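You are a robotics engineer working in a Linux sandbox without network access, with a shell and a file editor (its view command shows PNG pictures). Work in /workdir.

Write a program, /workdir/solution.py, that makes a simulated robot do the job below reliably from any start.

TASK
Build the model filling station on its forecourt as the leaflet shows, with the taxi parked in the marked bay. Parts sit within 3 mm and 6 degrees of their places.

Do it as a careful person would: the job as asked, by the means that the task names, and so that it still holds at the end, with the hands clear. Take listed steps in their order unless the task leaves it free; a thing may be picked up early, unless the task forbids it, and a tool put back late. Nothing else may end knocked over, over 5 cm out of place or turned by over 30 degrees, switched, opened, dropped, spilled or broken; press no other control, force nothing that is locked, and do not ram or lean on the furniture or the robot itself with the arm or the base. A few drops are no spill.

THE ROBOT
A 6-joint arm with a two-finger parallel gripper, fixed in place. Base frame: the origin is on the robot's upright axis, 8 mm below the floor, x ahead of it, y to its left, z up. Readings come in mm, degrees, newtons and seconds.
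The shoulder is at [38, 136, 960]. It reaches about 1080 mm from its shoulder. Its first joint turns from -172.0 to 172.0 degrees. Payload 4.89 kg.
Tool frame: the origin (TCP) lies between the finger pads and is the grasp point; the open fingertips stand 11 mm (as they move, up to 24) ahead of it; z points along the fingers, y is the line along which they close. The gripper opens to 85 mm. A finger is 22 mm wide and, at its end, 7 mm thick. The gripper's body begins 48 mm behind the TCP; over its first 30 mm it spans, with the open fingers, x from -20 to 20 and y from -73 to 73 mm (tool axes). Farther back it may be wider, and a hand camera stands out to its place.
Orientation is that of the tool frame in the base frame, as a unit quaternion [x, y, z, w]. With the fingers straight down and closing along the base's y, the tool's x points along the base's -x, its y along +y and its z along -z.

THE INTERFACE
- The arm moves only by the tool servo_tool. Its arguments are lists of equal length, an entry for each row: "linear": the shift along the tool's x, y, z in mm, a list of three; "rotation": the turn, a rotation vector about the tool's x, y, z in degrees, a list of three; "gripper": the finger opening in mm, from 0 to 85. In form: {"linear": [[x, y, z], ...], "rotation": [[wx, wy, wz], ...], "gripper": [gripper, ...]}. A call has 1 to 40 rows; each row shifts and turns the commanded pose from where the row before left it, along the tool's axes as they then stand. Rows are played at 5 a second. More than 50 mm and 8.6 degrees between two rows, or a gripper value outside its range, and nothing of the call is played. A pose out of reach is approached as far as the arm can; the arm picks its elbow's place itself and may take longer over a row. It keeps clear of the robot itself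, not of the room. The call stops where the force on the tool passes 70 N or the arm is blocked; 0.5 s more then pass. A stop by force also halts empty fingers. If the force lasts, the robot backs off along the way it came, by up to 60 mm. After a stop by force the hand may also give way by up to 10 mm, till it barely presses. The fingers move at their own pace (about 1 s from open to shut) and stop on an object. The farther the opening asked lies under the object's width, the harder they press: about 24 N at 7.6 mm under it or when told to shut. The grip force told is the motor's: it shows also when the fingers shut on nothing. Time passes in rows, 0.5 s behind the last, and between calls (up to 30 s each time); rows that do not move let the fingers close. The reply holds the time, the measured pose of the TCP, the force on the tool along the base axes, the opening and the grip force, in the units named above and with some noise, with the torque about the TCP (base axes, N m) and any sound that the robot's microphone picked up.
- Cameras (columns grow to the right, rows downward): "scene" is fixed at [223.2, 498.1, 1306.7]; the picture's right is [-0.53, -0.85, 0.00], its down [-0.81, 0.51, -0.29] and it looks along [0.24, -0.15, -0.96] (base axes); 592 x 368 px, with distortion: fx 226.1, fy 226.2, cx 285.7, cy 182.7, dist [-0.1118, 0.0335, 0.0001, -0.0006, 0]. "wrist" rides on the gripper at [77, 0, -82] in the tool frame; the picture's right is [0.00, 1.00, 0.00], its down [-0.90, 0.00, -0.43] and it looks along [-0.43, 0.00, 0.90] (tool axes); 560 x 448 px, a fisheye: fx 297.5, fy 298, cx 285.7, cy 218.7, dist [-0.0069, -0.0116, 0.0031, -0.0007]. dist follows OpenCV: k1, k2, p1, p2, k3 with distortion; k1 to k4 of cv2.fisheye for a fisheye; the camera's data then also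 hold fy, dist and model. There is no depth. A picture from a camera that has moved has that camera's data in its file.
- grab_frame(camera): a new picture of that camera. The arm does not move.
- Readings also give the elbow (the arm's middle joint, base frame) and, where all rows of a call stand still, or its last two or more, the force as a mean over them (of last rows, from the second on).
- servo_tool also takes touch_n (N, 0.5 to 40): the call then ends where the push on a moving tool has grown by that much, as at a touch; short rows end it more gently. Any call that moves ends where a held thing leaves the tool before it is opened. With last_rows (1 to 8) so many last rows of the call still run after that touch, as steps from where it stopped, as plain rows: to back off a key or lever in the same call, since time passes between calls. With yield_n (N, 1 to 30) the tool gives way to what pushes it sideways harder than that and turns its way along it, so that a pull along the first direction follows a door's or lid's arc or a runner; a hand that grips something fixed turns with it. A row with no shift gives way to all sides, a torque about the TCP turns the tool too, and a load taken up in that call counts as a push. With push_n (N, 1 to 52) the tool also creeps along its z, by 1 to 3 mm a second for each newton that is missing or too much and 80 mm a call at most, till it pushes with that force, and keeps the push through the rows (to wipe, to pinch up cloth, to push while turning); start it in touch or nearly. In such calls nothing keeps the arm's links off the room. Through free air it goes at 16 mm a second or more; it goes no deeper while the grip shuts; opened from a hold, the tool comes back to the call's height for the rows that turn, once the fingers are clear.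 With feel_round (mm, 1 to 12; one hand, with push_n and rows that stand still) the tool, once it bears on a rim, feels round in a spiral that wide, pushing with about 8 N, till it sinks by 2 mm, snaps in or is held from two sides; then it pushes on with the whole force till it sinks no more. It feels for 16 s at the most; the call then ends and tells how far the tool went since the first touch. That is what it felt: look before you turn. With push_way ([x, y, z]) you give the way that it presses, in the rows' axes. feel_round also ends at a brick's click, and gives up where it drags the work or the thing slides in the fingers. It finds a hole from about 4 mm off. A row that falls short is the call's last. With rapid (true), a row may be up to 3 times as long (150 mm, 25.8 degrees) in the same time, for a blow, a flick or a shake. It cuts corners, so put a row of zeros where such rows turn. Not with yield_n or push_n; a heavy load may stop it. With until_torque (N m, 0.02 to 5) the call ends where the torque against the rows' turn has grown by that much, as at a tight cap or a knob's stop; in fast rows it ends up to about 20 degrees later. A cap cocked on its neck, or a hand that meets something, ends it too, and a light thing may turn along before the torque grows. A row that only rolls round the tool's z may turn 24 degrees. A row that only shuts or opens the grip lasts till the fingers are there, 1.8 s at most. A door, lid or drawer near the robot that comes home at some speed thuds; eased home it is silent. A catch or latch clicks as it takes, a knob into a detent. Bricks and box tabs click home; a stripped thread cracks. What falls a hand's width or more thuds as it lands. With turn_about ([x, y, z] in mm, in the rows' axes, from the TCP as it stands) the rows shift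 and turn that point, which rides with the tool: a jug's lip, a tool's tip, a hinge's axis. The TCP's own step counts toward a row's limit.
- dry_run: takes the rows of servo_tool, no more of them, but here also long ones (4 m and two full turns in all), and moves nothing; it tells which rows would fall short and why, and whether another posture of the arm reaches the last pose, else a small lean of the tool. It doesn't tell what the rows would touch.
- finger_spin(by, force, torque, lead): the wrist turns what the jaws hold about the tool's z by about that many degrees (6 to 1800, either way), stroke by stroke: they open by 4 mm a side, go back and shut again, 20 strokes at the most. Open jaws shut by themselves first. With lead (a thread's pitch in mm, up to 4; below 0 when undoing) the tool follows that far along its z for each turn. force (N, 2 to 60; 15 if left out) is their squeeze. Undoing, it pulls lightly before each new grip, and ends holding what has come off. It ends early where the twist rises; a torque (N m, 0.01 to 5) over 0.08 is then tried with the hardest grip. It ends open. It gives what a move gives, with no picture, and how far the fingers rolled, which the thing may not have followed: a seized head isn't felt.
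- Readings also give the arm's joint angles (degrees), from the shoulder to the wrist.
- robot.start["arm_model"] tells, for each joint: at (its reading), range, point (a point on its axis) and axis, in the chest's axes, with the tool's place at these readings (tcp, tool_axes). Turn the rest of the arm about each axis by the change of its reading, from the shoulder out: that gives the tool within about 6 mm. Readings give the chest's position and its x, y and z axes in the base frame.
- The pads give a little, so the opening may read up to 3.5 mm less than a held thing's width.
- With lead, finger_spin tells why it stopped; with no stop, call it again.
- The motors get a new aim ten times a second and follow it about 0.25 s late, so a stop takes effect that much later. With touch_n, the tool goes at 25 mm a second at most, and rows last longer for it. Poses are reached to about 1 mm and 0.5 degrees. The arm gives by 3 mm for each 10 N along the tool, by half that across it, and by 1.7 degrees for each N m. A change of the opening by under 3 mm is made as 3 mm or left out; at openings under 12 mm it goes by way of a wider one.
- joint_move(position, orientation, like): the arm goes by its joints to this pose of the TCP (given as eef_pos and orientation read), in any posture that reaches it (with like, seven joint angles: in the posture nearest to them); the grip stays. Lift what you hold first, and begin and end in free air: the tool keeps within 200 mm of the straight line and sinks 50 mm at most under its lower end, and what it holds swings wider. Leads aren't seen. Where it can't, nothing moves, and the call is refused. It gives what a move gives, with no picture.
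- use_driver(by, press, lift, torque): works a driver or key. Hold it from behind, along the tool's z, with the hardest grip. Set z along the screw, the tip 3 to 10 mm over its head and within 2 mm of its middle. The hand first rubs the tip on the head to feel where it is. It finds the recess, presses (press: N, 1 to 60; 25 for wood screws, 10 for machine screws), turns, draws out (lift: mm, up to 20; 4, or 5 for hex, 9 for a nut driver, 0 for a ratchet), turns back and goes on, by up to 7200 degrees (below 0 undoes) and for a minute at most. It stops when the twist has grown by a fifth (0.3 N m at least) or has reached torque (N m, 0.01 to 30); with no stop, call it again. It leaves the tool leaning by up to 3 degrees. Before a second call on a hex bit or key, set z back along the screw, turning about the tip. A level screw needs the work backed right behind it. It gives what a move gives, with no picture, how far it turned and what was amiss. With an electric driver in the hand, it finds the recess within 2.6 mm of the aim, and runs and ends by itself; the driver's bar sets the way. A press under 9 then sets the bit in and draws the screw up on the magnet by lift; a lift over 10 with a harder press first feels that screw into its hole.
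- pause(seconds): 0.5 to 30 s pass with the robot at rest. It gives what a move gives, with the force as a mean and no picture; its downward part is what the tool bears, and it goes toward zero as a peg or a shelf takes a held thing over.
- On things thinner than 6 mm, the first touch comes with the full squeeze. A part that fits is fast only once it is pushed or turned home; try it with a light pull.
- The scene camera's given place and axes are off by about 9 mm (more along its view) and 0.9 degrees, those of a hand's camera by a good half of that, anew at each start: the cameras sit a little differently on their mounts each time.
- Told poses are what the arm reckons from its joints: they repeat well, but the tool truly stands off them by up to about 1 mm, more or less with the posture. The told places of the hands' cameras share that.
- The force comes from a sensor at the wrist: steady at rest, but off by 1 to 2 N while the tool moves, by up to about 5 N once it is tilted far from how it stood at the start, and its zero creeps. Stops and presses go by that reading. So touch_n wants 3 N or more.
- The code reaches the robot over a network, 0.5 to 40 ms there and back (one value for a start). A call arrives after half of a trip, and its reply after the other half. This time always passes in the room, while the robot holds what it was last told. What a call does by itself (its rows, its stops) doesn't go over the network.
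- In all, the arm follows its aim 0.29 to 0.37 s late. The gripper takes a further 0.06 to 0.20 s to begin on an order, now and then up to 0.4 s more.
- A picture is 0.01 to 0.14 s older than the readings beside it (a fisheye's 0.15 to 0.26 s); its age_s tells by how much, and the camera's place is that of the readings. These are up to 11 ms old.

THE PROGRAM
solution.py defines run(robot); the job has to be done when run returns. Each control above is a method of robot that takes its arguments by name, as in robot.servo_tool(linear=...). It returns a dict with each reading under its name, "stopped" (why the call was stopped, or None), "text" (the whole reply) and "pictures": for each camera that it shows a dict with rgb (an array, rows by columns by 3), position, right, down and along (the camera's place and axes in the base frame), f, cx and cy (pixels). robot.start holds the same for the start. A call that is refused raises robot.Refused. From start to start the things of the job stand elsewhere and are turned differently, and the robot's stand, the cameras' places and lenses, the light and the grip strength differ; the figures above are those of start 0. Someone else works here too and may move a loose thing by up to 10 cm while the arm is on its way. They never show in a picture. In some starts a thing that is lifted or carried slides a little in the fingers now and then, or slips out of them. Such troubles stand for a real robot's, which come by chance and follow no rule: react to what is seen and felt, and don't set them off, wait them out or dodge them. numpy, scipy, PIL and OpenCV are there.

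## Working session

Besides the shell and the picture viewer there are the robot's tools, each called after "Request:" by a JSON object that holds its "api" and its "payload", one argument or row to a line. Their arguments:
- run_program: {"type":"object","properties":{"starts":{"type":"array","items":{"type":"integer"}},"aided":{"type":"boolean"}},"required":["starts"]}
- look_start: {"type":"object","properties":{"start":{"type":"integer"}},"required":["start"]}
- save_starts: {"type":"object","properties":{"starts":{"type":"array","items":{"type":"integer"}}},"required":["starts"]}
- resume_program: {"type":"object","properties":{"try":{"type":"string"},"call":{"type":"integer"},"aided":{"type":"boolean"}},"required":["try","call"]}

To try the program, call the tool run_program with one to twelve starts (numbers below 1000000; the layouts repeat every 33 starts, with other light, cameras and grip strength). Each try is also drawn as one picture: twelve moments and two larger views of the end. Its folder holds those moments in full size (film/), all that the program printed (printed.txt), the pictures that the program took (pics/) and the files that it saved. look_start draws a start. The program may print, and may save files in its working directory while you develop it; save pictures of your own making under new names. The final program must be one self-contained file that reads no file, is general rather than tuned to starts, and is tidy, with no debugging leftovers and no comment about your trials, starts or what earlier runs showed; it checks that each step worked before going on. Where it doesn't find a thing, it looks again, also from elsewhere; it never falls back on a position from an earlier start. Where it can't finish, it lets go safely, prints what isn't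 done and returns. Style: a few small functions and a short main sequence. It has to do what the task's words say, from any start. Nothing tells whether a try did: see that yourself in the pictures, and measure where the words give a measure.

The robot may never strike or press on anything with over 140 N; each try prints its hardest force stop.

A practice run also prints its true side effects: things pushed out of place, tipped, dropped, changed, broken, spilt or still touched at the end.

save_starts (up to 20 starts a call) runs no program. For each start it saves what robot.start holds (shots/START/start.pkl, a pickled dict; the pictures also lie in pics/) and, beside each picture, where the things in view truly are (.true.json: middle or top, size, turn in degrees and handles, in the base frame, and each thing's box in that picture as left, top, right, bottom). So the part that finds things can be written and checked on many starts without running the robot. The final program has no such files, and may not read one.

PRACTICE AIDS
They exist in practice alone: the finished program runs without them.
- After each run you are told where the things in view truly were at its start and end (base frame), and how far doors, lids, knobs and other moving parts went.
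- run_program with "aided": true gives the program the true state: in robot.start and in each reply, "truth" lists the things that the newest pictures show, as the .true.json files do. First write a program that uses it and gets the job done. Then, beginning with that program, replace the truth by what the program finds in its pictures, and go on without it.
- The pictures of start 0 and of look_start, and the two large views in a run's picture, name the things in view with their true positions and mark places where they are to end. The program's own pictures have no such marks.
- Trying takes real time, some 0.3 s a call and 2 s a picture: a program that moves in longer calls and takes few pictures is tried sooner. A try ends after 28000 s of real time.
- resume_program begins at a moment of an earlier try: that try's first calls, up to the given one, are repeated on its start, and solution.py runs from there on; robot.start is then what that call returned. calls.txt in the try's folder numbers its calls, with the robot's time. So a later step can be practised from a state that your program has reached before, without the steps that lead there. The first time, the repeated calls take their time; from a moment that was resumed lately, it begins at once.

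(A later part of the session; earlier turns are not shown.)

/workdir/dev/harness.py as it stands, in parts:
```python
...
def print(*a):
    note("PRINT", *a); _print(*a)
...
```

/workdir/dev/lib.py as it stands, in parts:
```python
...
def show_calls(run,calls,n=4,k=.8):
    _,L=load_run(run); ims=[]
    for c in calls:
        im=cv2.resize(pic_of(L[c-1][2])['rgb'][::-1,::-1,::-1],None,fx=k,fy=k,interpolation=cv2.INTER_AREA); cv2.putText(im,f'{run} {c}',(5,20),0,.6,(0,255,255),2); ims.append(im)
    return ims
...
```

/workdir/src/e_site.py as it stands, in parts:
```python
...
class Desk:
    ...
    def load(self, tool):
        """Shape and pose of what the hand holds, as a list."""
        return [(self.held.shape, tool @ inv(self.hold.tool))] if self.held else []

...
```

Request:
{"api": "run_program", "payload": {
  "starts": [198,199,200,201,202,203,204,205,206,207,208,209],
  "aided": true
}}

```text
start 198: the program ran to its end; ended at 886 s after 497 calls; force stops 0; side effects: none; picture: runs/017_start198/film.png
truly, at the start (base frame, mm): model forecourt middle [590.0, 554.0, 778.0], turned -43.0 degrees; shop counter middle [774.0, 175.0, 763.0], turned 165.0 degrees; long wall middle [739.0, 358.0, 778.0], turned -45.0 degrees; window wall middle [696.0, 316.0, 778.0], turned -45.0 degrees; short wall middle [618.0, 281.0, 778.0], turned -45.0 degrees; short wall middle [660.0, 238.0, 778.0], turned -45.0 degrees; shop roof middle [807.0, 246.0, 762.0], turned -45.0 degrees; pump island middle [309.0, 643.0, 755.0], turned -49.0 degrees; green pump middle [263.0, 562.0, 773.0], turned -33.0 degrees; yellow pump middle [206.0, 619.0, 773.0], turned -53.0 degrees; canopy column middle [211.0, 736.0, 787.0], turned -45.0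 degrees; canopy column middle [150.0, 676.0, 787.0], turned -45.0 degrees; forecourt canopy middle [366.0, 704.0, 760.0], turned -42.0 degrees; pole sign middle [439.0, 759.0, 790.0], turned 106.0 degrees; model taxi middle [676.0, 134.0, 765.0], turned -51.0 degrees; blue parts tray middle [710.0, 231.0, 750.0], turned -45.0 degrees
truly, at the end (base frame, mm): model forecourt middle [590.0, 554.0, 778.0], turned -43.0 degrees; shop counter middle [682.0, 539.0, 775.0], turned 137.0 degrees; window wall middle [658.0, 514.0, 790.0], turned -43.0 degrees; short wall middle [644.0, 569.0, 790.0], turned -43.0 degrees; shop roof middle [679.0, 536.0, 830.0], turned -43.0 degrees; pump island middle [522.0, 587.0, 767.0], turned -43.0 degrees; yellow pump middle [534.0, 575.0, 794.0], turned -43.0 degrees; canopy column middle [558.0, 552.0, 808.0], turned -53.0 degrees; canopy column middle [484.0, 622.0, 808.0], turned -46.0 degrees; forecourt canopy middle [522.0, 587.0, 855.0], turned -43.0 degrees; pole sign middle [555.0, 679.0, 806.0], turned 137.0 degrees; model taxi middle [608.0, 464.0, 777.0], turned -43.0 degrees; blue parts tray middle [710.0, 231.0, 750.0], turned -45.0 degrees; model filling station leaflet middle [770.0, 713.0, 876.0], turned -41.0 degrees; blue parts tray middle [274.0, 672.0, 750.0], turned -45.0 degrees
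The filling station is built and the taxi is parked.

start 199: the program ran to its end; ended at 943 s after 530 calls; force stops 0; side effects: none; picture: runs/017_start199/film.png
truly, at the start (base frame, mm): model forecourt middle [549.0, 638.0, 769.0], turned -49.0 degrees; shop counter middle [625.0, 285.0, 754.0], turned 141.0 degrees; long wall middle [661.0, 426.0, 769.0], turned -49.0 degrees; window wall middle [615.0, 387.0, 769.0], turned -49.0 degrees; short wall middle [535.0, 357.0, 769.0], turned -49.0 degrees; short wall middle [574.0, 312.0, 769.0], turned -49.0 degrees; shop roof middle [721.0, 309.0, 753.0], turned -49.0 degrees; pump island middle [259.0, 746.0, 746.0], turned -53.0 degrees; green pump middle [207.0, 668.0, 763.0], turned -37.0 degrees; yellow pump middle [155.0, 729.0, 763.0], turned -57.0 degrees; canopy column middle [167.0, 845.0, 778.0], turned -49.0 degrees; canopy column middle [103.0, 789.0, 778.0], turned -49.0 degrees; forecourt canopy middle [320.0, 802.0, 751.0], turned -46.0 degrees; pole sign middle [372.0, 969.0, 781.0], turned 62.0 degrees; model taxi middle [583.0, 207.0, 756.0], turned -55.0 degrees
truly, at the end (base frame, mm): model forecourt middle [534.0, 624.0, 769.0], turned -49.0 degrees; shop counter middle [624.0, 599.0, 766.0], turned 131.0 degrees; window wall middle [597.0, 576.0, 781.0], turned -49.0 degrees; short wall middle [652.0, 559.0, 781.0], turned -49.0 degrees; short wall middle [590.0, 633.0, 781.0], turned -49.0 degrees; shop roof middle [621.0, 596.0, 821.0], turned -49.0 degrees; pump island middle [471.0, 664.0, 758.0], turned -49.0 degrees; green pump middle [460.0, 677.0, 784.0], turned -49.0 degrees; yellow pump middle [482.0, 651.0, 784.0], turned -49.0 degrees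; canopy column middle [504.0, 625.0, 799.0], turned -52.0 degrees; canopy column middle [437.0, 702.0, 799.0], turned -48.0 degrees; forecourt canopy middle [471.0, 664.0, 846.0], turned -49.0 degrees; pole sign middle [514.0, 752.0, 797.0], turned 131.0 degrees; model taxi middle [542.0, 532.0, 768.0], turned -49.0 degrees; blue parts tray middle [623.0, 301.0, 741.0], turned -49.0 degrees; model filling station leaflet middle [723.0, 782.0, 867.0], turned -48.0 degrees
The filling station is built and the taxi is parked.

start 200: the program ran to its end; ended at 915 s after 506 calls; force stops 0; side effects: none; picture: runs/017_start200/film.png
truly, at the start (base frame, mm): model forecourt middle [588.0, 614.0, 771.0], turned -43.0 degrees; shop counter middle [705.0, 250.0, 756.0], turned -32.0 degrees; long wall middle [739.0, 411.0, 771.0], turned -43.0 degrees; window wall middle [698.0, 368.0, 771.0], turned -43.0 degrees; short wall middle [621.0, 329.0, 771.0], turned -43.0 degrees; short wall middle [665.0, 288.0, 771.0], turned -43.0 degrees; shop roof middle [812.0, 302.0, 755.0], turned -43.0 degrees; pump island middle [304.0, 691.0, 748.0], turned -48.0 degrees; green pump middle [260.0, 609.0, 766.0], turned -32.0 degrees; yellow pump middle [202.0, 664.0, 766.0], turned -52.0 degrees; canopy column middle [204.0, 781.0, 780.0], turned -44.0 degrees; canopy column middle [145.0, 720.0, 780.0], turned -44.0 degrees; forecourt canopy middle [455.0, 826.0, 749.0], turned -40.0 degrees; pole sign middle [355.0, 883.0, 783.0], turned -163.0 degrees; model taxi middle [686.0, 185.0, 758.0], turned -49.0 degrees; blue parts tray middle [269.0, 718.0, 743.0], turned -44.0 degrees
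truly, at the end (base frame, mm): model forecourt middle [578.0, 601.0, 771.0], turned -43.0 degrees; shop counter middle [671.0, 586.0, 768.0], turned -43.0 degrees; window wall middle [647.0, 561.0, 783.0], turned -43.0 degrees; short wall middle [633.0, 616.0, 783.0], turned -43.0 degrees; short wall middle [703.0, 551.0, 783.0], turned -43.0 degrees; shop roof middle [668.0, 583.0, 823.0], turned -43.0 degrees; pump island middle [511.0, 634.0, 760.0], turned -43.0 degrees; green pump middle [498.0, 646.0, 787.0], turned -42.0 degrees; yellow pump middle [523.0, 623.0, 787.0], turned -43.0 degrees; canopy column middle [548.0, 599.0, 801.0], turned -53.0 degrees; canopy column middle [473.0, 669.0, 801.0], turned -51.0 degrees; forecourt canopy middle [511.0, 634.0, 848.0], turned -43.0 degrees; pole sign middle [544.0, 726.0, 799.0], turned 137.0 degrees; model taxi middle [596.0, 511.0, 770.0], turned -43.0 degrees; blue parts tray middle [715.0, 283.0, 743.0], turned -43.0 degrees; model filling station leaflet middle [781.0, 769.0, 869.0], turned -50.0 degrees
The filling station is built and the taxi is parked.

start 201: the program ran to its end; ended at 955 s after 529 calls; force stops 0; side effects: none; picture: runs/017_start201/film.png
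truly, at the start (base frame, mm): model forecourt middle [676.0, 564.0, 779.0], turned -51.0 degrees; shop counter middle [786.0, 147.0, 764.0], turned -153.0 degrees; long wall middle [792.0, 348.0, 779.0], turned -51.0 degrees; window wall middle [745.0, 311.0, 779.0], turned -51.0 degrees; short wall middle [664.0, 284.0, 779.0], turned -51.0 degrees; short wall middle [701.0, 237.0, 779.0], turned -51.0 degrees; shop roof middle [849.0, 230.0, 763.0], turned -51.0 degrees; pump island middle [378.0, 678.0, 756.0], turned -57.0 degrees; green pump middle [321.0, 604.0, 774.0], turned -41.0 degrees; yellow pump middle [273.0, 668.0, 774.0], turned -61.0 degrees; canopy column middle [293.0, 783.0, 788.0], turned -53.0 degrees; canopy column middle [225.0, 732.0, 788.0], turned -53.0 degrees; forecourt canopy middle [555.0, 865.0, 757.0], turned -75.0 degrees; pole sign middle [345.0, 784.0, 795.0], turned 20.0 degrees; model taxi middle [707.0, 132.0, 766.0], turned -57.0 degrees; blue parts tray middle [347.0, 711.0, 751.0], turned -53.0 degrees
truly, at the end (base frame, mm): model forecourt middle [672.0, 559.0, 779.0], turned -52.0 degrees; shop counter middle [761.0, 530.0, 776.0], turned 128.0 degrees; window wall middle [734.0, 508.0, 791.0], turned -52.0 degrees; short wall middle [728.0, 565.0, 791.0], turned -52.0 degrees; short wall middle [787.0, 490.0, 791.0], turned -52.0 degrees; shop roof middle [758.0, 527.0, 831.0], turned -52.0 degrees; pump island middle [610.0, 603.0, 768.0], turned -52.0 degrees; green pump middle [600.0, 616.0, 795.0], turned -52.0 degrees; yellow pump middle [626.0, 595.0, 797.0], turned -51.0 degrees; canopy column middle [642.0, 563.0, 809.0], turned -59.0 degrees; canopy column middle [579.0, 643.0, 809.0], turned -54.0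 degrees; forecourt canopy middle [611.0, 602.0, 856.0], turned -52.0 degrees; pole sign middle [658.0, 688.0, 807.0], turned -52.0 degrees; model taxi middle [676.0, 468.0, 778.0], turned -52.0 degrees; blue parts tray middle [750.0, 225.0, 751.0], turned -51.0 degrees; model filling station leaflet middle [870.0, 697.0, 877.0], turned -51.0 degrees
The filling station is built and the taxi is parked.

start 202: the program ran to its end; ended at 1281 s after 689 calls; force stops 0; side effects: none; picture: runs/017_start202/film.png
truly, at the start (base frame, mm): model forecourt middle [638.0, 533.0, 769.0], turned -49.0 degrees; shop counter middle [709.0, 165.0, 754.0], turned 69.0 degrees; long wall middle [757.0, 310.0, 769.0], turned -52.0 degrees; window wall middle [710.0, 274.0, 769.0], turned -52.0 degrees; short wall middle [628.0, 248.0, 769.0], turned -52.0 degrees; short wall middle [665.0, 201.0, 769.0], turned -52.0 degrees; shop roof middle [797.0, 182.0, 753.0], turned -52.0 degrees; pump island middle [343.0, 644.0, 746.0], turned -48.0 degrees; green pump middle [298.0, 562.0, 764.0], turned -32.0 degrees; yellow pump middle [241.0, 618.0, 764.0], turned -52.0 degrees; canopy column middle [243.0, 735.0, 778.0], turned -44.0 degrees; canopy column middle [183.0, 674.0, 778.0], turned -44.0 degrees; forecourt canopy middle [399.0, 705.0, 751.0], turned -41.0 degrees; pole sign middle [435.0, 771.0, 781.0], turned 52.0 degrees; model taxi middle [712.0, 95.0, 756.0], turned 34.0 degrees; blue parts tray middle [307.0, 672.0, 741.0], turned -44.0 degrees
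truly, at the end (base frame, mm): model forecourt middle [639.0, 534.0, 769.0], turned -49.0 degrees; shop counter middle [730.0, 509.0, 766.0], turned 131.0 degrees; window wall middle [704.0, 486.0, 781.0], turned -49.0 degrees; short wall middle [695.0, 543.0, 781.0], turned -49.0 degrees; short wall middle [758.0, 471.0, 781.0], turned -49.0 degrees; shop roof middle [728.0, 507.0, 821.0], turned -49.0 degrees; pump island middle [575.0, 574.0, 758.0], turned -49.0 degrees; green pump middle [564.0, 586.0, 785.0], turned -49.0 degrees; yellow pump middle [586.0, 560.0, 785.0], turned -49.0 degrees; canopy column middle [541.0, 612.0, 799.0], turned -49.0 degrees; canopy column middle [609.0, 535.0, 799.0], turned -42.0 degrees; forecourt canopy middle [575.0, 573.0, 846.0], turned -49.0 degrees; pole sign middle [617.0, 661.0, 797.0], turned 131.0 degrees; model taxi middle [649.0, 442.0, 768.0], turned -49.0 degrees; blue parts tray middle [713.0, 188.0, 741.0], turned -52.0 degrees; model filling station leaflet middle [841.0, 655.0, 867.0], turned -55.0 degrees
green pump: the arm was stopped on its way (stopped in row 13: the held thing left the tool; the commanded pose is now the measured one)
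The filling station is built and the taxi is parked.

start 203: the program ran to its end; ended at 1062 s after 546 calls; force stops 0; side effects: none; picture: runs/017_start203/film.png
truly, at the start (base frame, mm): model forecourt middle [615.0, 544.0, 772.0], turned -47.0 degrees; shop counter middle [678.0, 197.0, 756.0], turned 35.0 degrees; long wall middle [741.0, 320.0, 772.0], turned -50.0 degrees; window wall middle [695.0, 282.0, 772.0], turned -50.0 degrees; short wall middle [614.0, 254.0, 772.0], turned -50.0 degrees; short wall middle [652.0, 208.0, 772.0], turned -50.0 degrees; shop roof middle [800.0, 202.0, 756.0], turned -50.0 degrees; pump island middle [313.0, 652.0, 749.0], turned -58.0 degrees; green pump middle [255.0, 579.0, 766.0], turned -42.0 degrees; yellow pump middle [207.0, 644.0, 766.0], turned -62.0 degrees; canopy column middle [229.0, 758.0, 781.0], turned -54.0 degrees; canopy column middle [160.0, 708.0, 781.0], turned -54.0 degrees; forecourt canopy middle [435.0, 879.0, 750.0], turned -78.0 degrees; pole sign middle [500.0, 752.0, 784.0], turned -73.0 degrees; model taxi middle [671.0, 97.0, 758.0], turned -114.0 degrees; blue parts tray middle [282.0, 686.0, 744.0], turned -54.0 degrees
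truly, at the end (base frame, mm): model forecourt middle [615.0, 544.0, 772.0], turned -47.0 degrees; shop counter middle [707.0, 523.0, 768.0], turned 133.0 degrees; window wall middle [681.0, 500.0, 784.0], turned -46.0 degrees; short wall middle [671.0, 556.0, 784.0], turned -47.0 degrees; short wall middle [737.0, 486.0, 784.0], turned -47.0 degrees; shop roof middle [705.0, 521.0, 824.0], turned -46.0 degrees; pump island middle [550.0, 582.0, 761.0], turned -47.0 degrees; green pump middle [539.0, 594.0, 787.0], turned -47.0 degrees; yellow pump middle [562.0, 570.0, 787.0], turned -47.0 degrees; canopy column middle [515.0, 619.0, 802.0], turned -56.0 degrees; canopy column middle [585.0, 545.0, 802.0], turned -53.0 degrees; forecourt canopy middle [550.0, 583.0, 849.0], turned -47.0 degrees; pole sign middle [590.0, 671.0, 800.0], turned -46.0 degrees; model taxi middle [627.0, 453.0, 770.0], turned -47.0 degrees; blue parts tray middle [701.0, 196.0, 744.0], turned -50.0 degrees; model filling station leaflet middle [781.0, 729.0, 870.0], turned -54.0 degrees
The filling station is built and the taxi is parked.

start 204: the program ran to its end; ended at 946 s after 520 calls; force stops 0; side effects: none; picture: runs/017_start204/film.png
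truly, at the start (base frame, mm): model forecourt middle [556.0, 667.0, 773.0], turned -40.0 degrees; shop counter middle [665.0, 338.0, 757.0], turned 43.0 degrees; long wall middle [716.0, 482.0, 773.0], turned -43.0 degrees; window wall middle [675.0, 438.0, 773.0], turned -43.0 degrees; short wall middle [599.0, 400.0, 773.0], turned -43.0 degrees; short wall middle [643.0, 359.0, 773.0], turned -43.0 degrees; shop roof middle [790.0, 373.0, 757.0], turned -43.0 degrees; pump island middle [266.0, 738.0, 750.0], turned -44.0 degrees; green pump middle [226.0, 653.0, 767.0], turned -28.0 degrees; yellow pump middle [165.0, 705.0, 767.0], turned -48.0 degrees; canopy column middle [160.0, 821.0, 782.0], turned -40.0 degrees; canopy column middle [105.0, 757.0, 782.0], turned -40.0 degrees; forecourt canopy middle [317.0, 803.0, 755.0], turned -37.0 degrees; pole sign middle [371.0, 932.0, 785.0], turned -49.0 degrees; model taxi middle [664.0, 255.0, 759.0], turned -49.0 degrees; blue parts tray middle [693.0, 354.0, 745.0], turned -43.0 degrees
truly, at the end (base frame, mm): model forecourt middle [552.0, 662.0, 773.0], turned -40.0 degrees; shop counter middle [645.0, 652.0, 769.0], turned 140.0 degrees; window wall middle [622.0, 625.0, 785.0], turned -40.0 degrees; short wall middle [606.0, 679.0, 785.0], turned -40.0 degrees; shop roof middle [642.0, 648.0, 825.0], turned -40.0 degrees; pump island middle [483.0, 692.0, 762.0], turned -40.0 degrees; green pump middle [470.0, 702.0, 788.0], turned -40.0 degrees; yellow pump middle [496.0, 680.0, 788.0], turned -40.0 degrees; canopy column middle [521.0, 659.0, 803.0], turned -42.0 degrees; canopy column middle [444.0, 724.0, 803.0], turned -43.0 degrees; forecourt canopy middle [482.0, 692.0, 850.0], turned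 -39.0 degrees; pole sign middle [511.0, 785.0, 801.0], turned -40.0 degrees; model taxi middle [574.0, 573.0, 771.0], turned -40.0 degrees; blue parts tray middle [693.0, 354.0, 745.0], turned -43.0 degrees; model filling station leaflet middle [725.0, 838.0, 871.0], turned -39.0 degrees; blue parts tray middle [228.0, 763.0, 745.0], turned -40.0 degrees
The filling station is built and the taxi is parked.

start 205: the program ran to its end; ended at 960 s after 519 calls; force stops 0; side effects: none; picture: runs/017_start205/film.png
truly, at the start (base frame, mm): model forecourt middle [630.0, 675.0, 769.0], turned -48.0 degrees; shop counter middle [715.0, 320.0, 753.0], turned -164.0 degrees; long wall middle [748.0, 462.0, 769.0], turned -48.0 degrees; window wall middle [703.0, 422.0, 769.0], turned -48.0 degrees; short wall middle [624.0, 391.0, 769.0], turned -48.0 degrees; short wall middle [664.0, 346.0, 769.0], turned -48.0 degrees; shop roof middle [811.0, 347.0, 753.0], turned -48.0 degrees; pump island middle [342.0, 773.0, 746.0], turned -52.0 degrees; green pump middle [291.0, 695.0, 763.0], turned -36.0 degrees; yellow pump middle [238.0, 755.0, 763.0], turned -56.0 degrees; canopy column middle [248.0, 871.0, 778.0], turned -48.0 degrees; canopy column middle [185.0, 814.0, 778.0], turned -48.0 degrees; forecourt canopy middle [402.0, 831.0, 751.0], turned -45.0 degrees; pole sign middle [480.0, 923.0, 781.0], turned 56.0 degrees; model taxi middle [675.0, 241.0, 755.0], turned -54.0 degrees; blue parts tray middle [713.0, 337.0, 741.0], turned -48.0 degrees
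truly, at the end (base frame, mm): model forecourt middle [626.0, 672.0, 769.0], turned -48.0 degrees; shop counter middle [717.0, 648.0, 765.0], turned 131.0 degrees; window wall middle [691.0, 625.0, 781.0], turned -48.0 degrees; short wall middle [682.0, 681.0, 781.0], turned -48.0 degrees; shop roof middle [714.0, 646.0, 821.0], turned -49.0 degrees; pump island middle [562.0, 711.0, 758.0], turned -48.0 degrees; green pump middle [551.0, 724.0, 784.0], turned -48.0 degrees; yellow pump middle [574.0, 699.0, 784.0], turned -48.0 degrees; canopy column middle [528.0, 749.0, 799.0], turned -49.0 degrees; canopy column middle [596.0, 674.0, 799.0], turned -46.0 degrees; forecourt canopy middle [562.0, 711.0, 846.0], turned -48.0 degrees; pole sign middle [604.0, 799.0, 797.0], turned 132.0 degrees; model taxi middle [636.0, 580.0, 767.0], turned -48.0 degrees; blue parts tray middle [713.0, 337.0, 741.0], turned -48.0 degrees; model filling station leaflet middle [836.0, 792.0, 867.0], turned -50.0 degrees; blue parts tray middle [308.0, 804.0, 741.0], turned -48.0 degrees
The filling station is built and the taxi is parked.

start 206: the program ran to its end; ended at 936 s after 511 calls; force stops 0; side effects: none; picture: runs/017_start206/film.png
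truly, at the start (base frame, mm): model forecourt middle [554.0, 690.0, 780.0], turned -43.0 degrees; shop counter middle [625.0, 331.0, 764.0], turned -47.0 degrees; long wall middle [723.0, 508.0, 780.0], turned -41.0 degrees; window wall middle [683.0, 463.0, 780.0], turned -41.0 degrees; short wall middle [608.0, 423.0, 780.0], turned -41.0 degrees; short wall middle [653.0, 383.0, 780.0], turned -41.0 degrees; shop roof middle [799.0, 401.0, 764.0], turned -41.0 degrees; pump island middle [249.0, 765.0, 757.0], turned -44.0 degrees; green pump middle [210.0, 681.0, 774.0], turned -28.0 degrees; yellow pump middle [149.0, 732.0, 774.0], turned -48.0 degrees; canopy column middle [143.0, 849.0, 789.0], turned -40.0 degrees; canopy column middle [88.0, 784.0, 789.0], turned -40.0 degrees; forecourt canopy middle [301.0, 830.0, 762.0], turned -37.0 degrees; pole sign middle [284.0, 943.0, 792.0], turned -96.0 degrees; model taxi middle [706.0, 258.0, 766.0], turned -135.0 degrees
truly, at the end (base frame, mm): model forecourt middle [550.0, 685.0, 780.0], turned -43.0 degrees; shop counter middle [642.0, 670.0, 776.0], turned -43.0 degrees; window wall middle [618.0, 645.0, 792.0], turned -43.0 degrees; short wall middle [604.0, 700.0, 792.0], turned -43.0 degrees; shop roof middle [639.0, 667.0, 832.0], turned -43.0 degrees; pump island middle [482.0, 718.0, 769.0], turned -43.0 degrees; green pump middle [469.0, 729.0, 795.0], turned -43.0 degrees; yellow pump middle [494.0, 707.0, 795.0], turned -43.0 degrees; canopy column middle [519.0, 683.0, 810.0], turned -47.0 degrees; forecourt canopy middle [482.0, 718.0, 857.0], turned -43.0 degrees; pole sign middle [515.0, 809.0, 808.0], turned -43.0 degrees; model taxi middle [567.0, 595.0, 778.0], turned -43.0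 degrees; blue parts tray middle [702.0, 379.0, 752.0], turned -41.0 degrees; model filling station leaflet middle [735.0, 854.0, 877.0], turned -42.0 degrees; blue parts tray middle [211.0, 791.0, 752.0], turned -40.0 degrees
The filling station is built and the taxi is parked.

start 207: the program ran to its end; ended at 919 s after 511 calls; force stops 0; side effects: none; picture: runs/017_start207/film.png
truly, at the start (base frame, mm): model forecourt middle [709.0, 471.0, 772.0], turned -44.0 degrees; shop counter middle [766.0, 14.0, 757.0], turned 166.0 degrees; long wall middle [841.0, 258.0, 772.0], turned -50.0 degrees; window wall middle [795.0, 219.0, 772.0], turned -50.0 degrees; short wall middle [714.0, 191.0, 772.0], turned -50.0 degrees; short wall middle [752.0, 145.0, 772.0], turned -50.0 degrees; shop roof middle [900.0, 140.0, 756.0], turned -50.0 degrees; pump island middle [410.0, 574.0, 749.0], turned -53.0 degrees; green pump middle [358.0, 496.0, 767.0], turned -37.0 degrees; yellow pump middle [306.0, 557.0, 767.0], turned -57.0 degrees; canopy column middle [318.0, 673.0, 781.0], turned -49.0 degrees; canopy column middle [253.0, 618.0, 781.0], turned -49.0 degrees; forecourt canopy middle [557.0, 705.0, 750.0], turned -32.0 degrees; pole sign middle [451.0, 657.0, 788.0], turned 150.0 degrees; model taxi middle [704.0, 86.0, 759.0], turned -51.0 degrees; blue parts tray middle [801.0, 134.0, 744.0], turned -50.0 degrees
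truly, at the end (base frame, mm): model forecourt middle [695.0, 457.0, 772.0], turned -45.0 degrees; shop counter middle [787.0, 438.0, 769.0], turned 134.0 degrees; window wall middle [762.0, 413.0, 784.0], turned -45.0 degrees; short wall middle [750.0, 470.0, 784.0], turned -45.0 degrees; shop roof middle [785.0, 435.0, 824.0], turned -46.0 degrees; pump island middle [629.0, 493.0, 761.0], turned -45.0 degrees; green pump middle [617.0, 505.0, 788.0], turned -46.0 degrees; yellow pump middle [640.0, 481.0, 788.0], turned -45.0 degrees; canopy column middle [593.0, 529.0, 802.0], turned -50.0 degrees; canopy column middle [664.0, 457.0, 802.0], turned -60.0 degrees; forecourt canopy middle [629.0, 493.0, 849.0], turned -45.0 degrees; pole sign middle [666.0, 583.0, 800.0], turned 135.0 degrees; model taxi middle [710.0, 366.0, 771.0], turned -45.0 degrees; blue parts tray middle [801.0, 134.0, 744.0], turned -50.0 degrees; model filling station leaflet middle [864.0, 641.0, 870.0], turned -48.0 degrees; blue parts tray middle [377.0, 605.0, 744.0], turned -49.0 degrees
The filling station is built and the taxi is parked.

start 208: the program ran to its end; ended at 960 s after 535 calls; force stops 0; side effects: none; picture: runs/017_start208/film.png
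truly, at the start (base frame, mm): model forecourt middle [613.0, 681.0, 772.0], turned -53.0 degrees; shop counter middle [736.0, 280.0, 757.0], turned -43.0 degrees; long wall middle [744.0, 459.0, 772.0], turned -51.0 degrees; window wall middle [697.0, 422.0, 772.0], turned -51.0 degrees; short wall middle [616.0, 395.0, 772.0], turned -51.0 degrees; short wall middle [653.0, 348.0, 772.0], turned -51.0 degrees; shop roof middle [801.0, 341.0, 756.0], turned -51.0 degrees; pump island middle [315.0, 800.0, 749.0], turned -56.0 degrees; green pump middle [259.0, 725.0, 766.0], turned -40.0 degrees; yellow pump middle [210.0, 789.0, 766.0], turned -60.0 degrees; canopy column middle [228.0, 904.0, 781.0], turned -52.0 degrees; canopy column middle [161.0, 852.0, 781.0], turned -52.0 degrees; forecourt canopy middle [379.0, 853.0, 754.0], turned -49.0 degrees; pole sign middle [306.0, 984.0, 788.0], turned -9.0 degrees; model taxi middle [658.0, 243.0, 759.0], turned -57.0 degrees; blue parts tray middle [702.0, 336.0, 744.0], turned -51.0 degrees
truly, at the end (base frame, mm): model forecourt middle [609.0, 678.0, 772.0], turned -53.0 degrees; shop counter middle [697.0, 647.0, 769.0], turned -53.0 degrees; window wall middle [669.0, 626.0, 784.0], turned -53.0 degrees; short wall middle [665.0, 683.0, 784.0], turned -53.0 degrees; shop roof middle [694.0, 644.0, 824.0], turned -53.0 degrees; pump island middle [548.0, 722.0, 761.0], turned -53.0 degrees; green pump middle [538.0, 735.0, 787.0], turned -53.0 degrees; yellow pump middle [558.0, 708.0, 787.0], turned -53.0 degrees; canopy column middle [517.0, 762.0, 802.0], turned -44.0 degrees; canopy column middle [579.0, 681.0, 802.0], turned -56.0 degrees; forecourt canopy middle [548.0, 721.0, 849.0], turned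 -52.0 degrees; pole sign middle [596.0, 806.0, 800.0], turned -53.0 degrees; model taxi middle [612.0, 586.0, 771.0], turned -53.0 degrees; blue parts tray middle [702.0, 336.0, 744.0], turned -51.0 degrees; model filling station leaflet middle [822.0, 804.0, 870.0], turned -52.0 degrees
The filling station is built and the taxi is parked.

start 209: the program ran to its end; ended at 968 s after 536 calls; force stops 0; side effects: none; picture: runs/017_start209/film.png
truly, at the start (base frame, mm): model forecourt middle [738.0, 589.0, 777.0], turned -50.0 degrees; shop counter middle [875.0, 170.0, 762.0], turned 84.0 degrees; long wall middle [871.0, 377.0, 777.0], turned -50.0 degrees; window wall middle [826.0, 338.0, 777.0], turned -50.0 degrees; short wall middle [745.0, 309.0, 777.0], turned -50.0 degrees; short wall middle [784.0, 263.0, 777.0], turned -50.0 degrees; shop roof middle [931.0, 260.0, 761.0], turned -50.0 degrees; pump island middle [456.0, 689.0, 754.0], turned -52.0 degrees; green pump middle [405.0, 611.0, 772.0], turned -36.0 degrees; yellow pump middle [352.0, 670.0, 772.0], turned -56.0 degrees; canopy column middle [362.0, 787.0, 786.0], turned -48.0 degrees; canopy column middle [299.0, 730.0, 786.0], turned -48.0 degrees; forecourt canopy middle [583.0, 902.0, 755.0], turned 119.0 degrees; pole sign middle [617.0, 774.0, 789.0], turned 100.0 degrees; model taxi middle [741.0, 190.0, 764.0], turned -44.0 degrees; blue parts tray middle [422.0, 719.0, 749.0], turned -48.0 degrees
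truly, at the end (base frame, mm): model forecourt middle [733.0, 585.0, 777.0], turned -50.0 degrees; shop counter middle [822.0, 558.0, 774.0], turned 130.0 degrees; window wall middle [795.0, 536.0, 789.0], turned -50.0 degrees; short wall middle [789.0, 592.0, 789.0], turned -50.0 degrees; shop roof middle [819.0, 554.0, 829.0], turned -50.0 degrees; pump island middle [670.0, 626.0, 766.0], turned -50.0 degrees; green pump middle [659.0, 639.0, 793.0], turned -50.0 degrees; yellow pump middle [681.0, 613.0, 793.0], turned -50.0 degrees; canopy column middle [702.0, 586.0, 807.0], turned -59.0 degrees; canopy column middle [637.0, 665.0, 807.0], turned -55.0 degrees; forecourt canopy middle [670.0, 626.0, 854.0], turned 130.0 degrees; pole sign middle [714.0, 713.0, 805.0], turned 130.0 degrees; model taxi middle [738.0, 493.0, 776.0], turned -50.0 degrees; blue parts tray middle [838.0, 256.0, 749.0], turned -50.0 degrees; model filling station leaflet middle [897.0, 783.0, 875.0], turned -50.0 degrees; blue parts tray middle [422.0, 719.0, 749.0], turned -48.0 degrees
taxi: the fingers met something
The filling station is built and the taxi is parked.
```

```bash
cd /workdir && ls runs/017_start201 | head; cat dev/n.sh; grep -n "yellow pump\|column" runs/017_start201/notes.txt | head -30; awk '/inspect yellow pump/{f=1} f' runs/017_start201/notes.txt | cut -c1-220 | head -90
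```

```text
calls.txt
film
film.png
kept.pkl
log.pkl
notes.txt
pics
printed.txt
solution.py
#!/bin/bash
echo == $1; awk -v a=$2 -v b=$3 '{n=substr($1,2,length($1)-2)+0} n>=a && n<=b' ../runs/$1/notes.txt | grep -v "court \[\|settled [012]\|survey\|searched 121" | cut -c1-${4:-135}
14:[48] survey left column [0.65 0.64 0.62 0.59 0.59] err[ 0.1 0. -0. ] 2.9 mytilt 0 tilt 0
15:[48] survey right column [0.62 0.59 0.58 0.21 0.2 ] err[ 0.1 0.6 -0.7] 4.7 mytilt 0 tilt 0
17:[48] survey yellow pump [0.45 0.45 0.07 0.05 0.05] err[ 0. -0.2 -0.8] 0.2 mytilt 0 tilt 0
150:[333] inspect yellow pump [0.4] err[ 0.3 0.2 -1.2] -1.7 mytilt 0 tilt 0
162:[358] inspect yellow pump [0.42] err[-0.4 0.3 -1. ] -1.1 mytilt 0 tilt 0
165:[364] inspect left column [0.64] err[ 0.1 -0.3 -0.1] 3.3 mytilt 0 tilt 0
177:[392] inspect left column [0.6] err[-0.2 0.2 0.1] 1.2 mytilt 0 tilt 0
180:[398] inspect right column [0.52] err[-0.2 -0.1 0.3] 3.7 mytilt 0 tilt 0
192:[422] inspect right column [0.48] err[-0.4 0.4 -0.2] 6.6 mytilt 0 tilt 0
[333] inspect yellow pump [0.4] err[ 0.3 0.2 -1.2] -1.7 mytilt 0 tilt 0
[333] plan True 14 [ 0. -0. -56.01] [ -0. 0. -91.25]
[336] last look 0.56 err[-0. -0.1 -0.9] -3.0 mytilt 0 tilt 0
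[337] settled 0 [-0.12 -0.08 -0.49 -0.07 0.32 -0.02]
[339] gripped 14.00 28.60 [0.0, 0.6, -0.8] [-0.3 -0.17 0.51 -0.07 0.32 -0.02]
[343] court [-0.05 0.44 0.16 -0.03] 0.96
[343] load err[-0.6 -0.2 -0.9] 0.9 mytilt 0 tilt 0
[347] court [-0.04 -0.18 -0.05 -0.03] 0.94
[347] load err[-0.4 0.4 0.1] 0.4 mytilt 0 tilt 0
[349] settled 1 [ 0.28 0.23 -0.17 -0.05 -0.16 0.04]
[350] probe [0 0] [ 0.22 -0.33 -0.77 -0.05 -0.16 0.04] [0.1, -0.7, -0.5] True
[358] searched 121 0.42 [0.42 0.42 0.41 0.36 0.1 ]
[358] inspect yellow pump [0.42] err[-0.4 0.3 -1. ] -1.1 mytilt 0 tilt 0
[358] seat miss [ 0.12 -0.24 0.57 0. 0. -1.17]
[364] searched 121 0.64 [0.62 0.62]
[364] inspect left column [0.64] err[ 0.1 -0.3 -0.1] 3.3 mytilt 0 tilt 0
[364] plan True 11 [ 0. 0. 11.72] [ -0. 0. -11.16]
[367] last look 0.45 err[ 0.1 -0.3 0.3] 3.3 mytilt 0 tilt 0
[369] settled 1 [-0.29 0.04 -0.18 -0.11 0.2 0.22]
[371] gripped 10.80 28.30 [-0.2, 0.5, -0.5] [-0.54 0.21 1.82 -0.11 0.2 0.22]
[375] court [ 0.13 0.12 -0.09 0.11] 0.88
[375] load err[-0.3 -0.7 -0.4] 3.1 mytilt 0 tilt 0
[379] court [-0.04 0.19 0.04 -0.04] 0.91
[379] load err[-0.4 -0.7 -0.3] 3.1 mytilt 0 tilt 0
[383] settled 3 [-0.16 0.32 0.19 0.05 -0.05 -0.07]
[384] probe [0 0] [ 0.03 0.06 -0.81 0.05 -0.05 -0.07] [0.1, -0.2, -0.2] True
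[392] searched 121 0.60 [0.6 0.6]
[392] inspect left column [0.6] err[-0.2 0.2 0.1] 1.2 mytilt 0 tilt 0
[392] seat miss [ 0.19 0.65 0.4 -0. -0. -1.97]
[398] searched 121 0.52 [0.52 0.5 ]
[398] inspect right column [0.52] err[-0.2 -0.1 0.3] 3.7 mytilt 0 tilt 0
[398] plan True 11 [ 0. 0. 23.29] [ 0. 0. -3.8]
[401] last look 0.46 err[-0.2 0. 0.2] 3.7 mytilt 0 tilt 0
[402] settled 0 [ 0.23 -0.24 -0.82 -0.19 0.18 0.21]
[404] gripped 10.80 29.00 [-0.2, 0.4, -0.3] [ 0.07 -0.51 0.98 -0.19 0.18 0.21]
[408] court [ 0.04 -0.06 0.08 -0.1 ] 0.90
[408] load err[-0.5 0.1 0.1] 7.1 mytilt 0 tilt 0
[412] court [-0.24 0.06 -0.08 0.03] 0.93
[412] load err[-0.4 -0.1 -0.5] 7.1 mytilt 0 tilt 0
[413] settled 0 [-0.13 0.16 0.23 0.03 0.08 0.03]
[414] probe [0 0] [-0.34 0.25 -0.47 0.03 0.08 0.03] [0.1, 0.3, -0.2] True
[422] searched 121 0.48 [0.48 0.47]
[422] inspect right column [0.48] err[-0.4 0.4 -0.2] 6.6 mytilt 0 tilt 0
[422] seat miss [ 0.06 0.86 0.19 -0. 0. -0.46]
[428] searched 121 0.74 [0.75 0.75]
[428] inspect canopy [0.74] err[-0.1 -0.5 -1.3] 0.1 mytilt 0 tilt 0
[428] plan True 8 [-15.48 -27.26 -57.77] [-26.02 -21.97 -97.12]
[431] last look 0.72 err[-0.8 -0.5 -0.3] -0.1 mytilt 0 tilt 0
[433] settled 1 [-0.42 0.19 -0.04 -0.21 0.04 0.02]
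[435] gripped 8.00 29.00 [-2.1, 1.1, -0.7] [-0.69 -0.26 0.29 -0.19 -0.12 0.01]
[439] court [ 0.39 -0.77 -0.1 -0.05] 0.86
[439] load err[-0.4 -0.6 -0.9] 0.2 mytilt 0 tilt 0
[443] court [-0.23 -0.37 -0.15 -0.04] 0.85
[443] load err[-0.3 -0.1 -0.4] 0.2 mytilt 0 tilt 0
[448] settled 4 [ 0.31 0.1 -0.91 0.13 0.01 0.15]
[449] probe [0 0] [ 0.2 -0.81 -0.73 0.06 -0.1 0.06] [-2.5, -0.9, -0.7] True
[457] searched 121 0.59 [0.59 0.59]
[457] inspect canopy [0.59] err[-1. 0.7 -0.6] -0.1 mytilt 0 tilt 0
[457] seat miss [ 0.28 -0.92 0.04 0. 0. -0.14]
[463] searched 121 0.62 [0.62 0.62]
[463] inspect pole sign [0.62] err[-0.9 -0.4 -0.3] 0.5 mytilt 0 tilt 0
[463] plan True 8 [ 0. 0. 40.21] [ 0. 0. 92.67]
[466] last look 0.69 err[-0.9 -0.2 -0.5] 0.4 mytilt 0 tilt 0
[468] settled 1 [-0.16 -0.02 0.18 -0.12 -0.02 0.01]
[470] gripped 8.00 28.40 [-0.1, 0.6, -0.5] [-0.2 0.08 0.78 -0.12 -0.02 0.01]
[474] court [0.27 0.66 0.07 0.01] 0.95
[474] load err[ 0.3 -0.2 -0.3] 0.0 mytilt 0 tilt 0
[478] court [0.02 0.38 0.11 0.07] 0.82
[478] load err[-0.3 0.2 -1. ] 0.0 mytilt 0 tilt 0
[480] settled 1 [-0.28 -0.35 -0.07 -0.1 0.07 0.04]
[481] probe [0 0] [ 0.11 -0.05 0.03 -0.1 0.07 0.04] [-0.1, -0.1, -0.5] True
[489] searched 121 0.49 [0.51 0.51]
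[489] inspect pole sign [0.49] err[-0.7 -0.1 0.2] -0.6 mytilt 0 tilt 0
[489] seat miss [-0.47 -0.25 0.9 -0. -0. -0.73]
[498] court [ 3.7 4.27 -0.01 0.34] 0.04
[498] court [ 0.66 -6.26 -0.05 -0.13] 0.82
[498] slid 38.30 [ 1.25 -6.27 0.13 0.12 -0.04 -0.74]
[504] searched 121 0.41 [0.44 0.41]
[504] inspect taxi [0.41] err[-0.9 0.6 -0.6] -0.5 mytilt 0 tilt 0
[504] plan True 38 [-0. -0. 57.33] [ 0. 0. 79.19]
[507] last look 0.48 err[-0.7 0.5 -0.6] -0.5 mytilt 0 tilt 0
[508] settled 0 [-0.36 0.21 -0.72 0.01 0.26 0.03]
[510] gripped 40.00 28.30 [-0.9, 1.2, 0.0] [-0.75 0.44 0.68 0.01 0.26 0.03]
[514] court [-0.42 0.65 -0.04 -0.04] 0.83
[514] load err[-1. 0.7 -0.2] 0.0 mytilt 0 tilt 0
[518] court [-0.02 0.42 -0.06 0.04] 0.86
[518] load err[-0.3 1. -0.7] 0.0 mytilt 0 tilt 0
[519] settled 0 [-0.18 0.15 0.38 0.25 0.26 0.06]
[520] probe [0 0] [ 0.04 0.2 -0.61 0.1 -0.05 0.06] [-0.5, 0.7, -0.9] True
[528] searched 121 0.44 [0.44 0.44]
```

View /workdir/runs/017_start201/film.png

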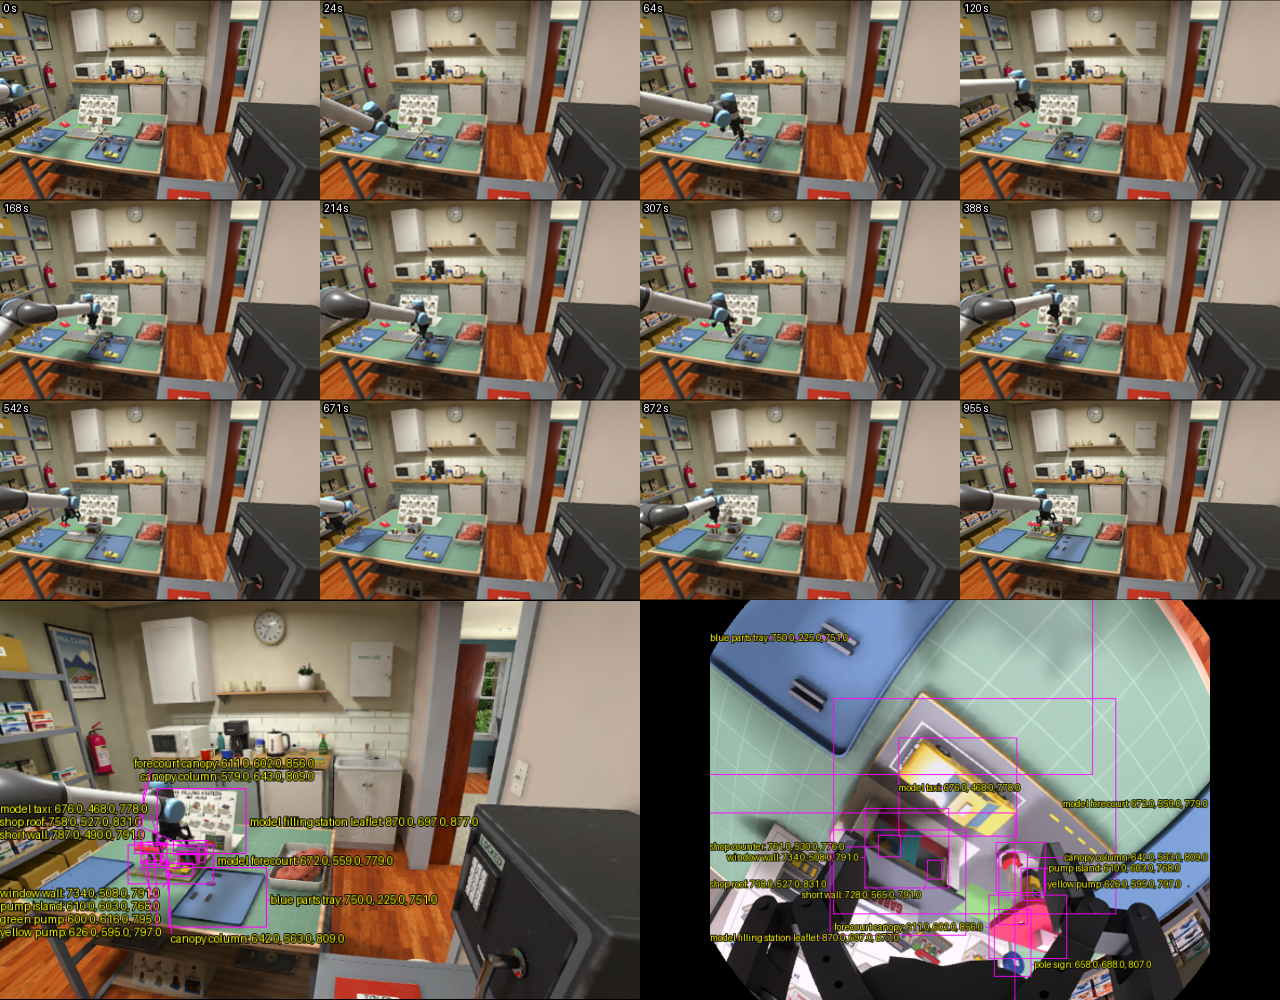

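```bash
cd /workdir/dev && cat lib.py | head -70; cat > t7.py <<'E'
import pickle,sys
start,LOG=pickle.load(open(f'../runs/{sys.argv[1]}/log.pkl','rb'))
last=None
for i,(n,kw,r) in enumerate(LOG):
    for t in r.get('truth') or []:
        if t['name']==sys.argv[2]:
            cur=(tuple(round(x) for x in t['centre']),t['tilt'])
            if cur!=last: print(i+1,n,t['centre'],t['yaw'],t['tilt'],r.get('t'))
            last=cur
E
python3 t7.py 017_start201 "yellow pump"
```

```text
import glob,pickle,json,time,sys
for f in sorted(glob.glob('/workdir/src/[a-e]*.py')): exec(compile(open(f).read(),f,'exec'))
from cam import grid
np.set_printoptions(suppress=True,precision=2,linewidth=170)
NOM=frame(Rotation.from_matrix([[6.4e-4,-.90262,-.43043],[1,6.1e-4,2.1e-4],[7e-5,-.43043,.90262]]),[76.84,.44,-81.08])
def views_of(run):
    S=pickle.load(open(f'/workdir/runs/{run}/shots.pkl','rb'))
    return [View(s,camera_pose(s)@inv(NOM),s['opening'],NOM,np.ones(3)) for s in S]
SH={'model forecourt':FORECOURT,'shop counter':COUNTER,'long wall':LONG_WALL,'window wall':WINDOW_WALL,'short wall':SHORT_WALL,'shop roof':ROOF,'pump island':ISLAND,'green pump':GREEN_PUMP,'yellow pump':YELLOW_PUMP,'canopy column':COLUMN,'forecourt canopy':CANOPY,'pole sign':SIGN,'model taxi':TAXI}
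def truth(s):
    T=json.load(open(f'/workdir/shots/{s}/pics/000_scene.true.json'))['things']
    return [(t['name'],pose(*t['centre'][:2],t['foot_top_z'][0],t['yaw']+90*(t['name']=='short wall'))) for t in T if t['name'] in SH]
def draw(v,shape,place,k=4,pad=15,screens=(),size=None,found=True):
    T=inv(v.camera)@place; e=find_edges(v,shape,T,2,[(s,inv(v.camera)@P) for s,P in screens])
    c=v.project(carry(T,shape.corners)); lo=np.clip(c.min(0)-pad,0,[550,440]).astype(int); hi=np.clip(c.max(0)+pad,lo+5,[560,448]).astype(int)
    if size: k=size/max(hi-lo)
    im=cv2.resize(v.picture['rgb'][lo[1]:hi[1],lo[0]:hi[0],::-1],None,fx=k,fy=k,interpolation=cv2.INTER_CUBIC)
    for p,q,w in zip(v.project(carry(T,e.points)),e.pixels,e.weights):
        ok=w>0 and norm(p-q)<1.2
        cv2.circle(im,tuple(np.round(((p-lo+.5)*k-.5)*8).astype(int).tolist()),8,(255,0,255) if ok else (0,0,255) if w>0 else (255,255,0),-1,cv2.LINE_AA,3)
    return np.ascontiguousarray(im[::-1,::-1])
def load_run(run):
    start,L=pickle.load(open(f'/workdir/runs/{run}/log.pkl','rb'))
    fs=sorted(glob.glob(f'/workdir/runs/{run}/pics/*_wrist.png'),key=lambda f:int(f.split('/')[-1].split('_')[0]))[1:]
    for f,(n,kw,r) in zip(fs,[l for l in L if l[0]=='grab_frame']): r['pictures']['wrist']['file']=f
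    return start,L
def pic_of(r):
    p=r['pictures']['wrist']; return dict(p,rgb=np.ascontiguousarray(cv2.imread(p['file'])[:,:,::-1]))
def show_calls(run,calls,n=4,k=.8):
    _,L=load_run(run); ims=[]
    for c in calls:
        im=cv2.resize(pic_of(L[c-1][2])['rgb'][::-1,::-1,::-1],None,fx=k,fy=k,interpolation=cv2.INTER_AREA); cv2.putText(im,f'{run} {c}',(5,20),0,.6,(0,255,255),2); ims.append(im)
    return ims
import os,re
def things_of(r):
    return [(t['name'],pose(*t['centre'][:2],t['foot_top_z'][0],t['yaw']+90*(t['name']=='short wall')),t['tilt']) for t in r.get('truth') or [] if t['name'] in SH]
def run_views(run):
    """all views of a run, calibrated, with .call and .truth"""
    st,L=load_run(run); told=inv(tool_pose(st))@camera_pose(st['pictures']['wrist']); V=[]
    for i,(n,kw,r) in enumerate(L):
        if n=='grab_frame':
            v=View(pic_of(r),tool_pose(L[i-1][2]),L[i-1][2]['opening'],told,np.ones(3)); v.call=i+1; v.truth=things_of(r); v.force=L[i-1][2]['finger_force']; V.append(v)
    f=f'/workdir/dev/cache_{run}.pkl'
    if not os.path.exists(f):
        c=int(re.search(r'\[(\d+)\] calibrated',open(f'/workdir/runs/{run}/notes.txt').read()).group(1))
        cv=[v for v in V if v.call<=c][-5:]
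        F=[P for n,P,_ in cv[0].truth if n=='model forecourt'][0]
        m,c,s=calibrate(cv,F); cv[-1].mount=m
        pickle.dump((m,c,white_balance(cv[-1],c),c[:3,3]-F[:3,3]),open(f,'wb'))
    m,c,g,off=pickle.load(open(f,'rb'))
    for v in V: v.mount=m; v.gains=g; v.truth=[(n,pose(*off)@P,t) for n,P,t in v.truth]
    return V,c
1 servo_tool [273.0, 668.0, 774.0] -61.0 0 5.8
340 servo_tool [273.0, 668.0, 798.0] -65.0 0 618.2
341 servo_tool [595.0, 569.0, 902.0] -53.0 0 622.0
342 pause [595.0, 569.0, 903.0] -53.0 0 623.3
344 servo_tool [595.0, 570.0, 830.0] -52.0 0 625.0
345 servo_tool [595.0, 569.0, 815.0] -52.0 0 626.4
348 servo_tool [595.0, 569.0, 811.0] -52.0 0 629.2
349 servo_tool [595.0, 569.0, 812.0] -52.0 0 630.7
350 servo_tool [595.0, 569.0, 795.0] -52.0 0 636.4
414 servo_tool [595.0, 570.0, 795.0] -52.0 0 756.2
493 servo_tool [621.0, 589.0, 795.0] -52.0 0 895.2
494 servo_tool [625.0, 594.0, 797.0] -51.0 17 896.4
495 servo_tool [626.0, 595.0, 797.0] -51.0 17 898.0
```

```bash
cd /workdir/dev && cat > t8.py <<'E'
import pickle,sys
import numpy as np
start,LOG=pickle.load(open(f'../runs/{sys.argv[1]}/log.pkl','rb'))
for i in range(int(sys.argv[2])-1,int(sys.argv[3])):
    n,kw,r=LOG[i]
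    print(i+1,n,len(kw.get('linear',[])),{k:v for k,v in kw.items() if k not in('linear','rotation','gripper')},r.get('t'),r.get('eef_pos'),r.get('opening'),r.get('contact_force'),r.get('stopped'))
    print('     ',[(t['name'][-9:],t['centre'],t['tilt']) for t in r.get('truth') or [] if t['name'] in ('model forecourt','yellow pump','green pump','forecourt canopy','pole sign')])
E
python3 t8.py 017_start201 489 498; python3 - <<'E'
from lib import *
ims=show_calls('017_start201',[498,528],k=1.3)
cv2.imwrite('m.png',np.hstack(ims))
E
```

```text
489 grab_frame 0 {'camera': 'wrist'} None None None None None
      [('forecourt', [646.0, 540.0, 779.0], 0), ('reen pump', [574.0, 596.0, 795.0], 0), ('llow pump', [595.0, 570.0, 795.0], 0), ('rt canopy', [585.0, 582.0, 856.0], 0), ('pole sign', [632.0, 668.0, 807.0], 0)]
490 servo_tool 13 {} 889.1 [555.6, 467.3, 801.9] 80.0 [-0.4, 0.8, -0.9] None
      [('forecourt', [646.0, 540.0, 779.0], 0), ('reen pump', [574.0, 596.0, 795.0], 0), ('llow pump', [595.0, 570.0, 795.0], 0), ('rt canopy', [585.0, 582.0, 856.0], 0), ('pole sign', [632.0, 668.0, 807.0], 0)]
491 servo_tool 9 {'touch_n': 6} 891.5 [555.3, 467.3, 762.1] 80.0 [-0.2, 0.2, -0.8] None
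      [('forecourt', [646.0, 540.0, 779.0], 0), ('reen pump', [574.0, 596.0, 795.0], 0), ('llow pump', [595.0, 570.0, 795.0], 0), ('rt canopy', [585.0, 582.0, 856.0], 0), ('pole sign', [632.0, 668.0, 807.0], 0)]
492 servo_tool 3 {} 892.7 [555.3, 467.3, 762.2] 80.0 [-0.4, 0.3, -0.7] None
      [('forecourt', [646.0, 540.0, 779.0], 0), ('reen pump', [574.0, 596.0, 795.0], 0), ('llow pump', [595.0, 570.0, 795.0], 0), ('rt canopy', [585.0, 582.0, 856.0], 0), ('pole sign', [632.0, 668.0, 807.0], 0)]
493 servo_tool 9 {'touch_n': 20} 895.2 [583.9, 490.6, 761.9] 80.4 [-5.3, -3.6, 0.2] None
      [('forecourt', [672.0, 559.0, 779.0], 0), ('reen pump', [599.0, 615.0, 795.0], 0), ('llow pump', [621.0, 589.0, 795.0], 0), ('rt canopy', [610.0, 602.0, 856.0], 0), ('pole sign', [658.0, 687.0, 807.0], 0)]
494 servo_tool 3 {} 896.4 [583.9, 490.6, 761.9] 80.4 [-5.3, -3.7, 0.4] None
      [('forecourt', [672.0, 559.0, 779.0], 0), ('reen pump', [600.0, 616.0, 795.0], 0), ('llow pump', [625.0, 594.0, 797.0], 17), ('rt canopy', [610.0, 602.0, 856.0], 0), ('pole sign', [658.0, 687.0, 807.0], 0)]
495 servo_tool 5 {} 898.0 [585.2, 491.5, 802.9] 80.0 [-0.3, 0.2, -1.6] None
      [('forecourt', [672.0, 559.0, 779.0], 0), ('reen pump', [600.0, 616.0, 795.0], 0), ('llow pump', [626.0, 595.0, 797.0], 17), ('rt canopy', [611.0, 602.0, 856.0], 0), ('pole sign', [658.0, 688.0, 807.0], 0)]
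496 servo_tool 10 {} 900.6 [591.4, 483.8, 1037.1] 85.2 [-0.5, 0.6, -1.2] None
      [('forecourt', [672.0, 559.0, 779.0], 0), ('reen pump', [600.0, 616.0, 795.0], 0), ('llow pump', [626.0, 595.0, 797.0], 17), ('rt canopy', [611.0, 602.0, 856.0], 0), ('pole sign', [658.0, 688.0, 807.0], 0)]
497 pause 0 {'seconds': 0.8} 901.9 [591.4, 483.8, 1037.1] 85.2 [-0.7, 0.7, -1.2] None
      [('forecourt', [672.0, 559.0, 779.0], 0), ('reen pump', [600.0, 616.0, 795.0], 0), ('llow pump', [626.0, 595.0, 797.0], 17), ('rt canopy', [611.0, 602.0, 856.0], 0), ('pole sign', [658.0, 688.0, 807.0], 0)]
498 grab_frame 0 {'camera': 'wrist'} None None None None None
      [('forecourt', [672.0, 559.0, 779.0], 0), ('reen pump', [600.0, 616.0, 795.0], 0), ('llow pump', [626.0, 595.0, 797.0], 17), ('rt canopy', [611.0, 602.0, 856.0], 0), ('pole sign', [658.0, 688.0, 807.0], 0)]
```

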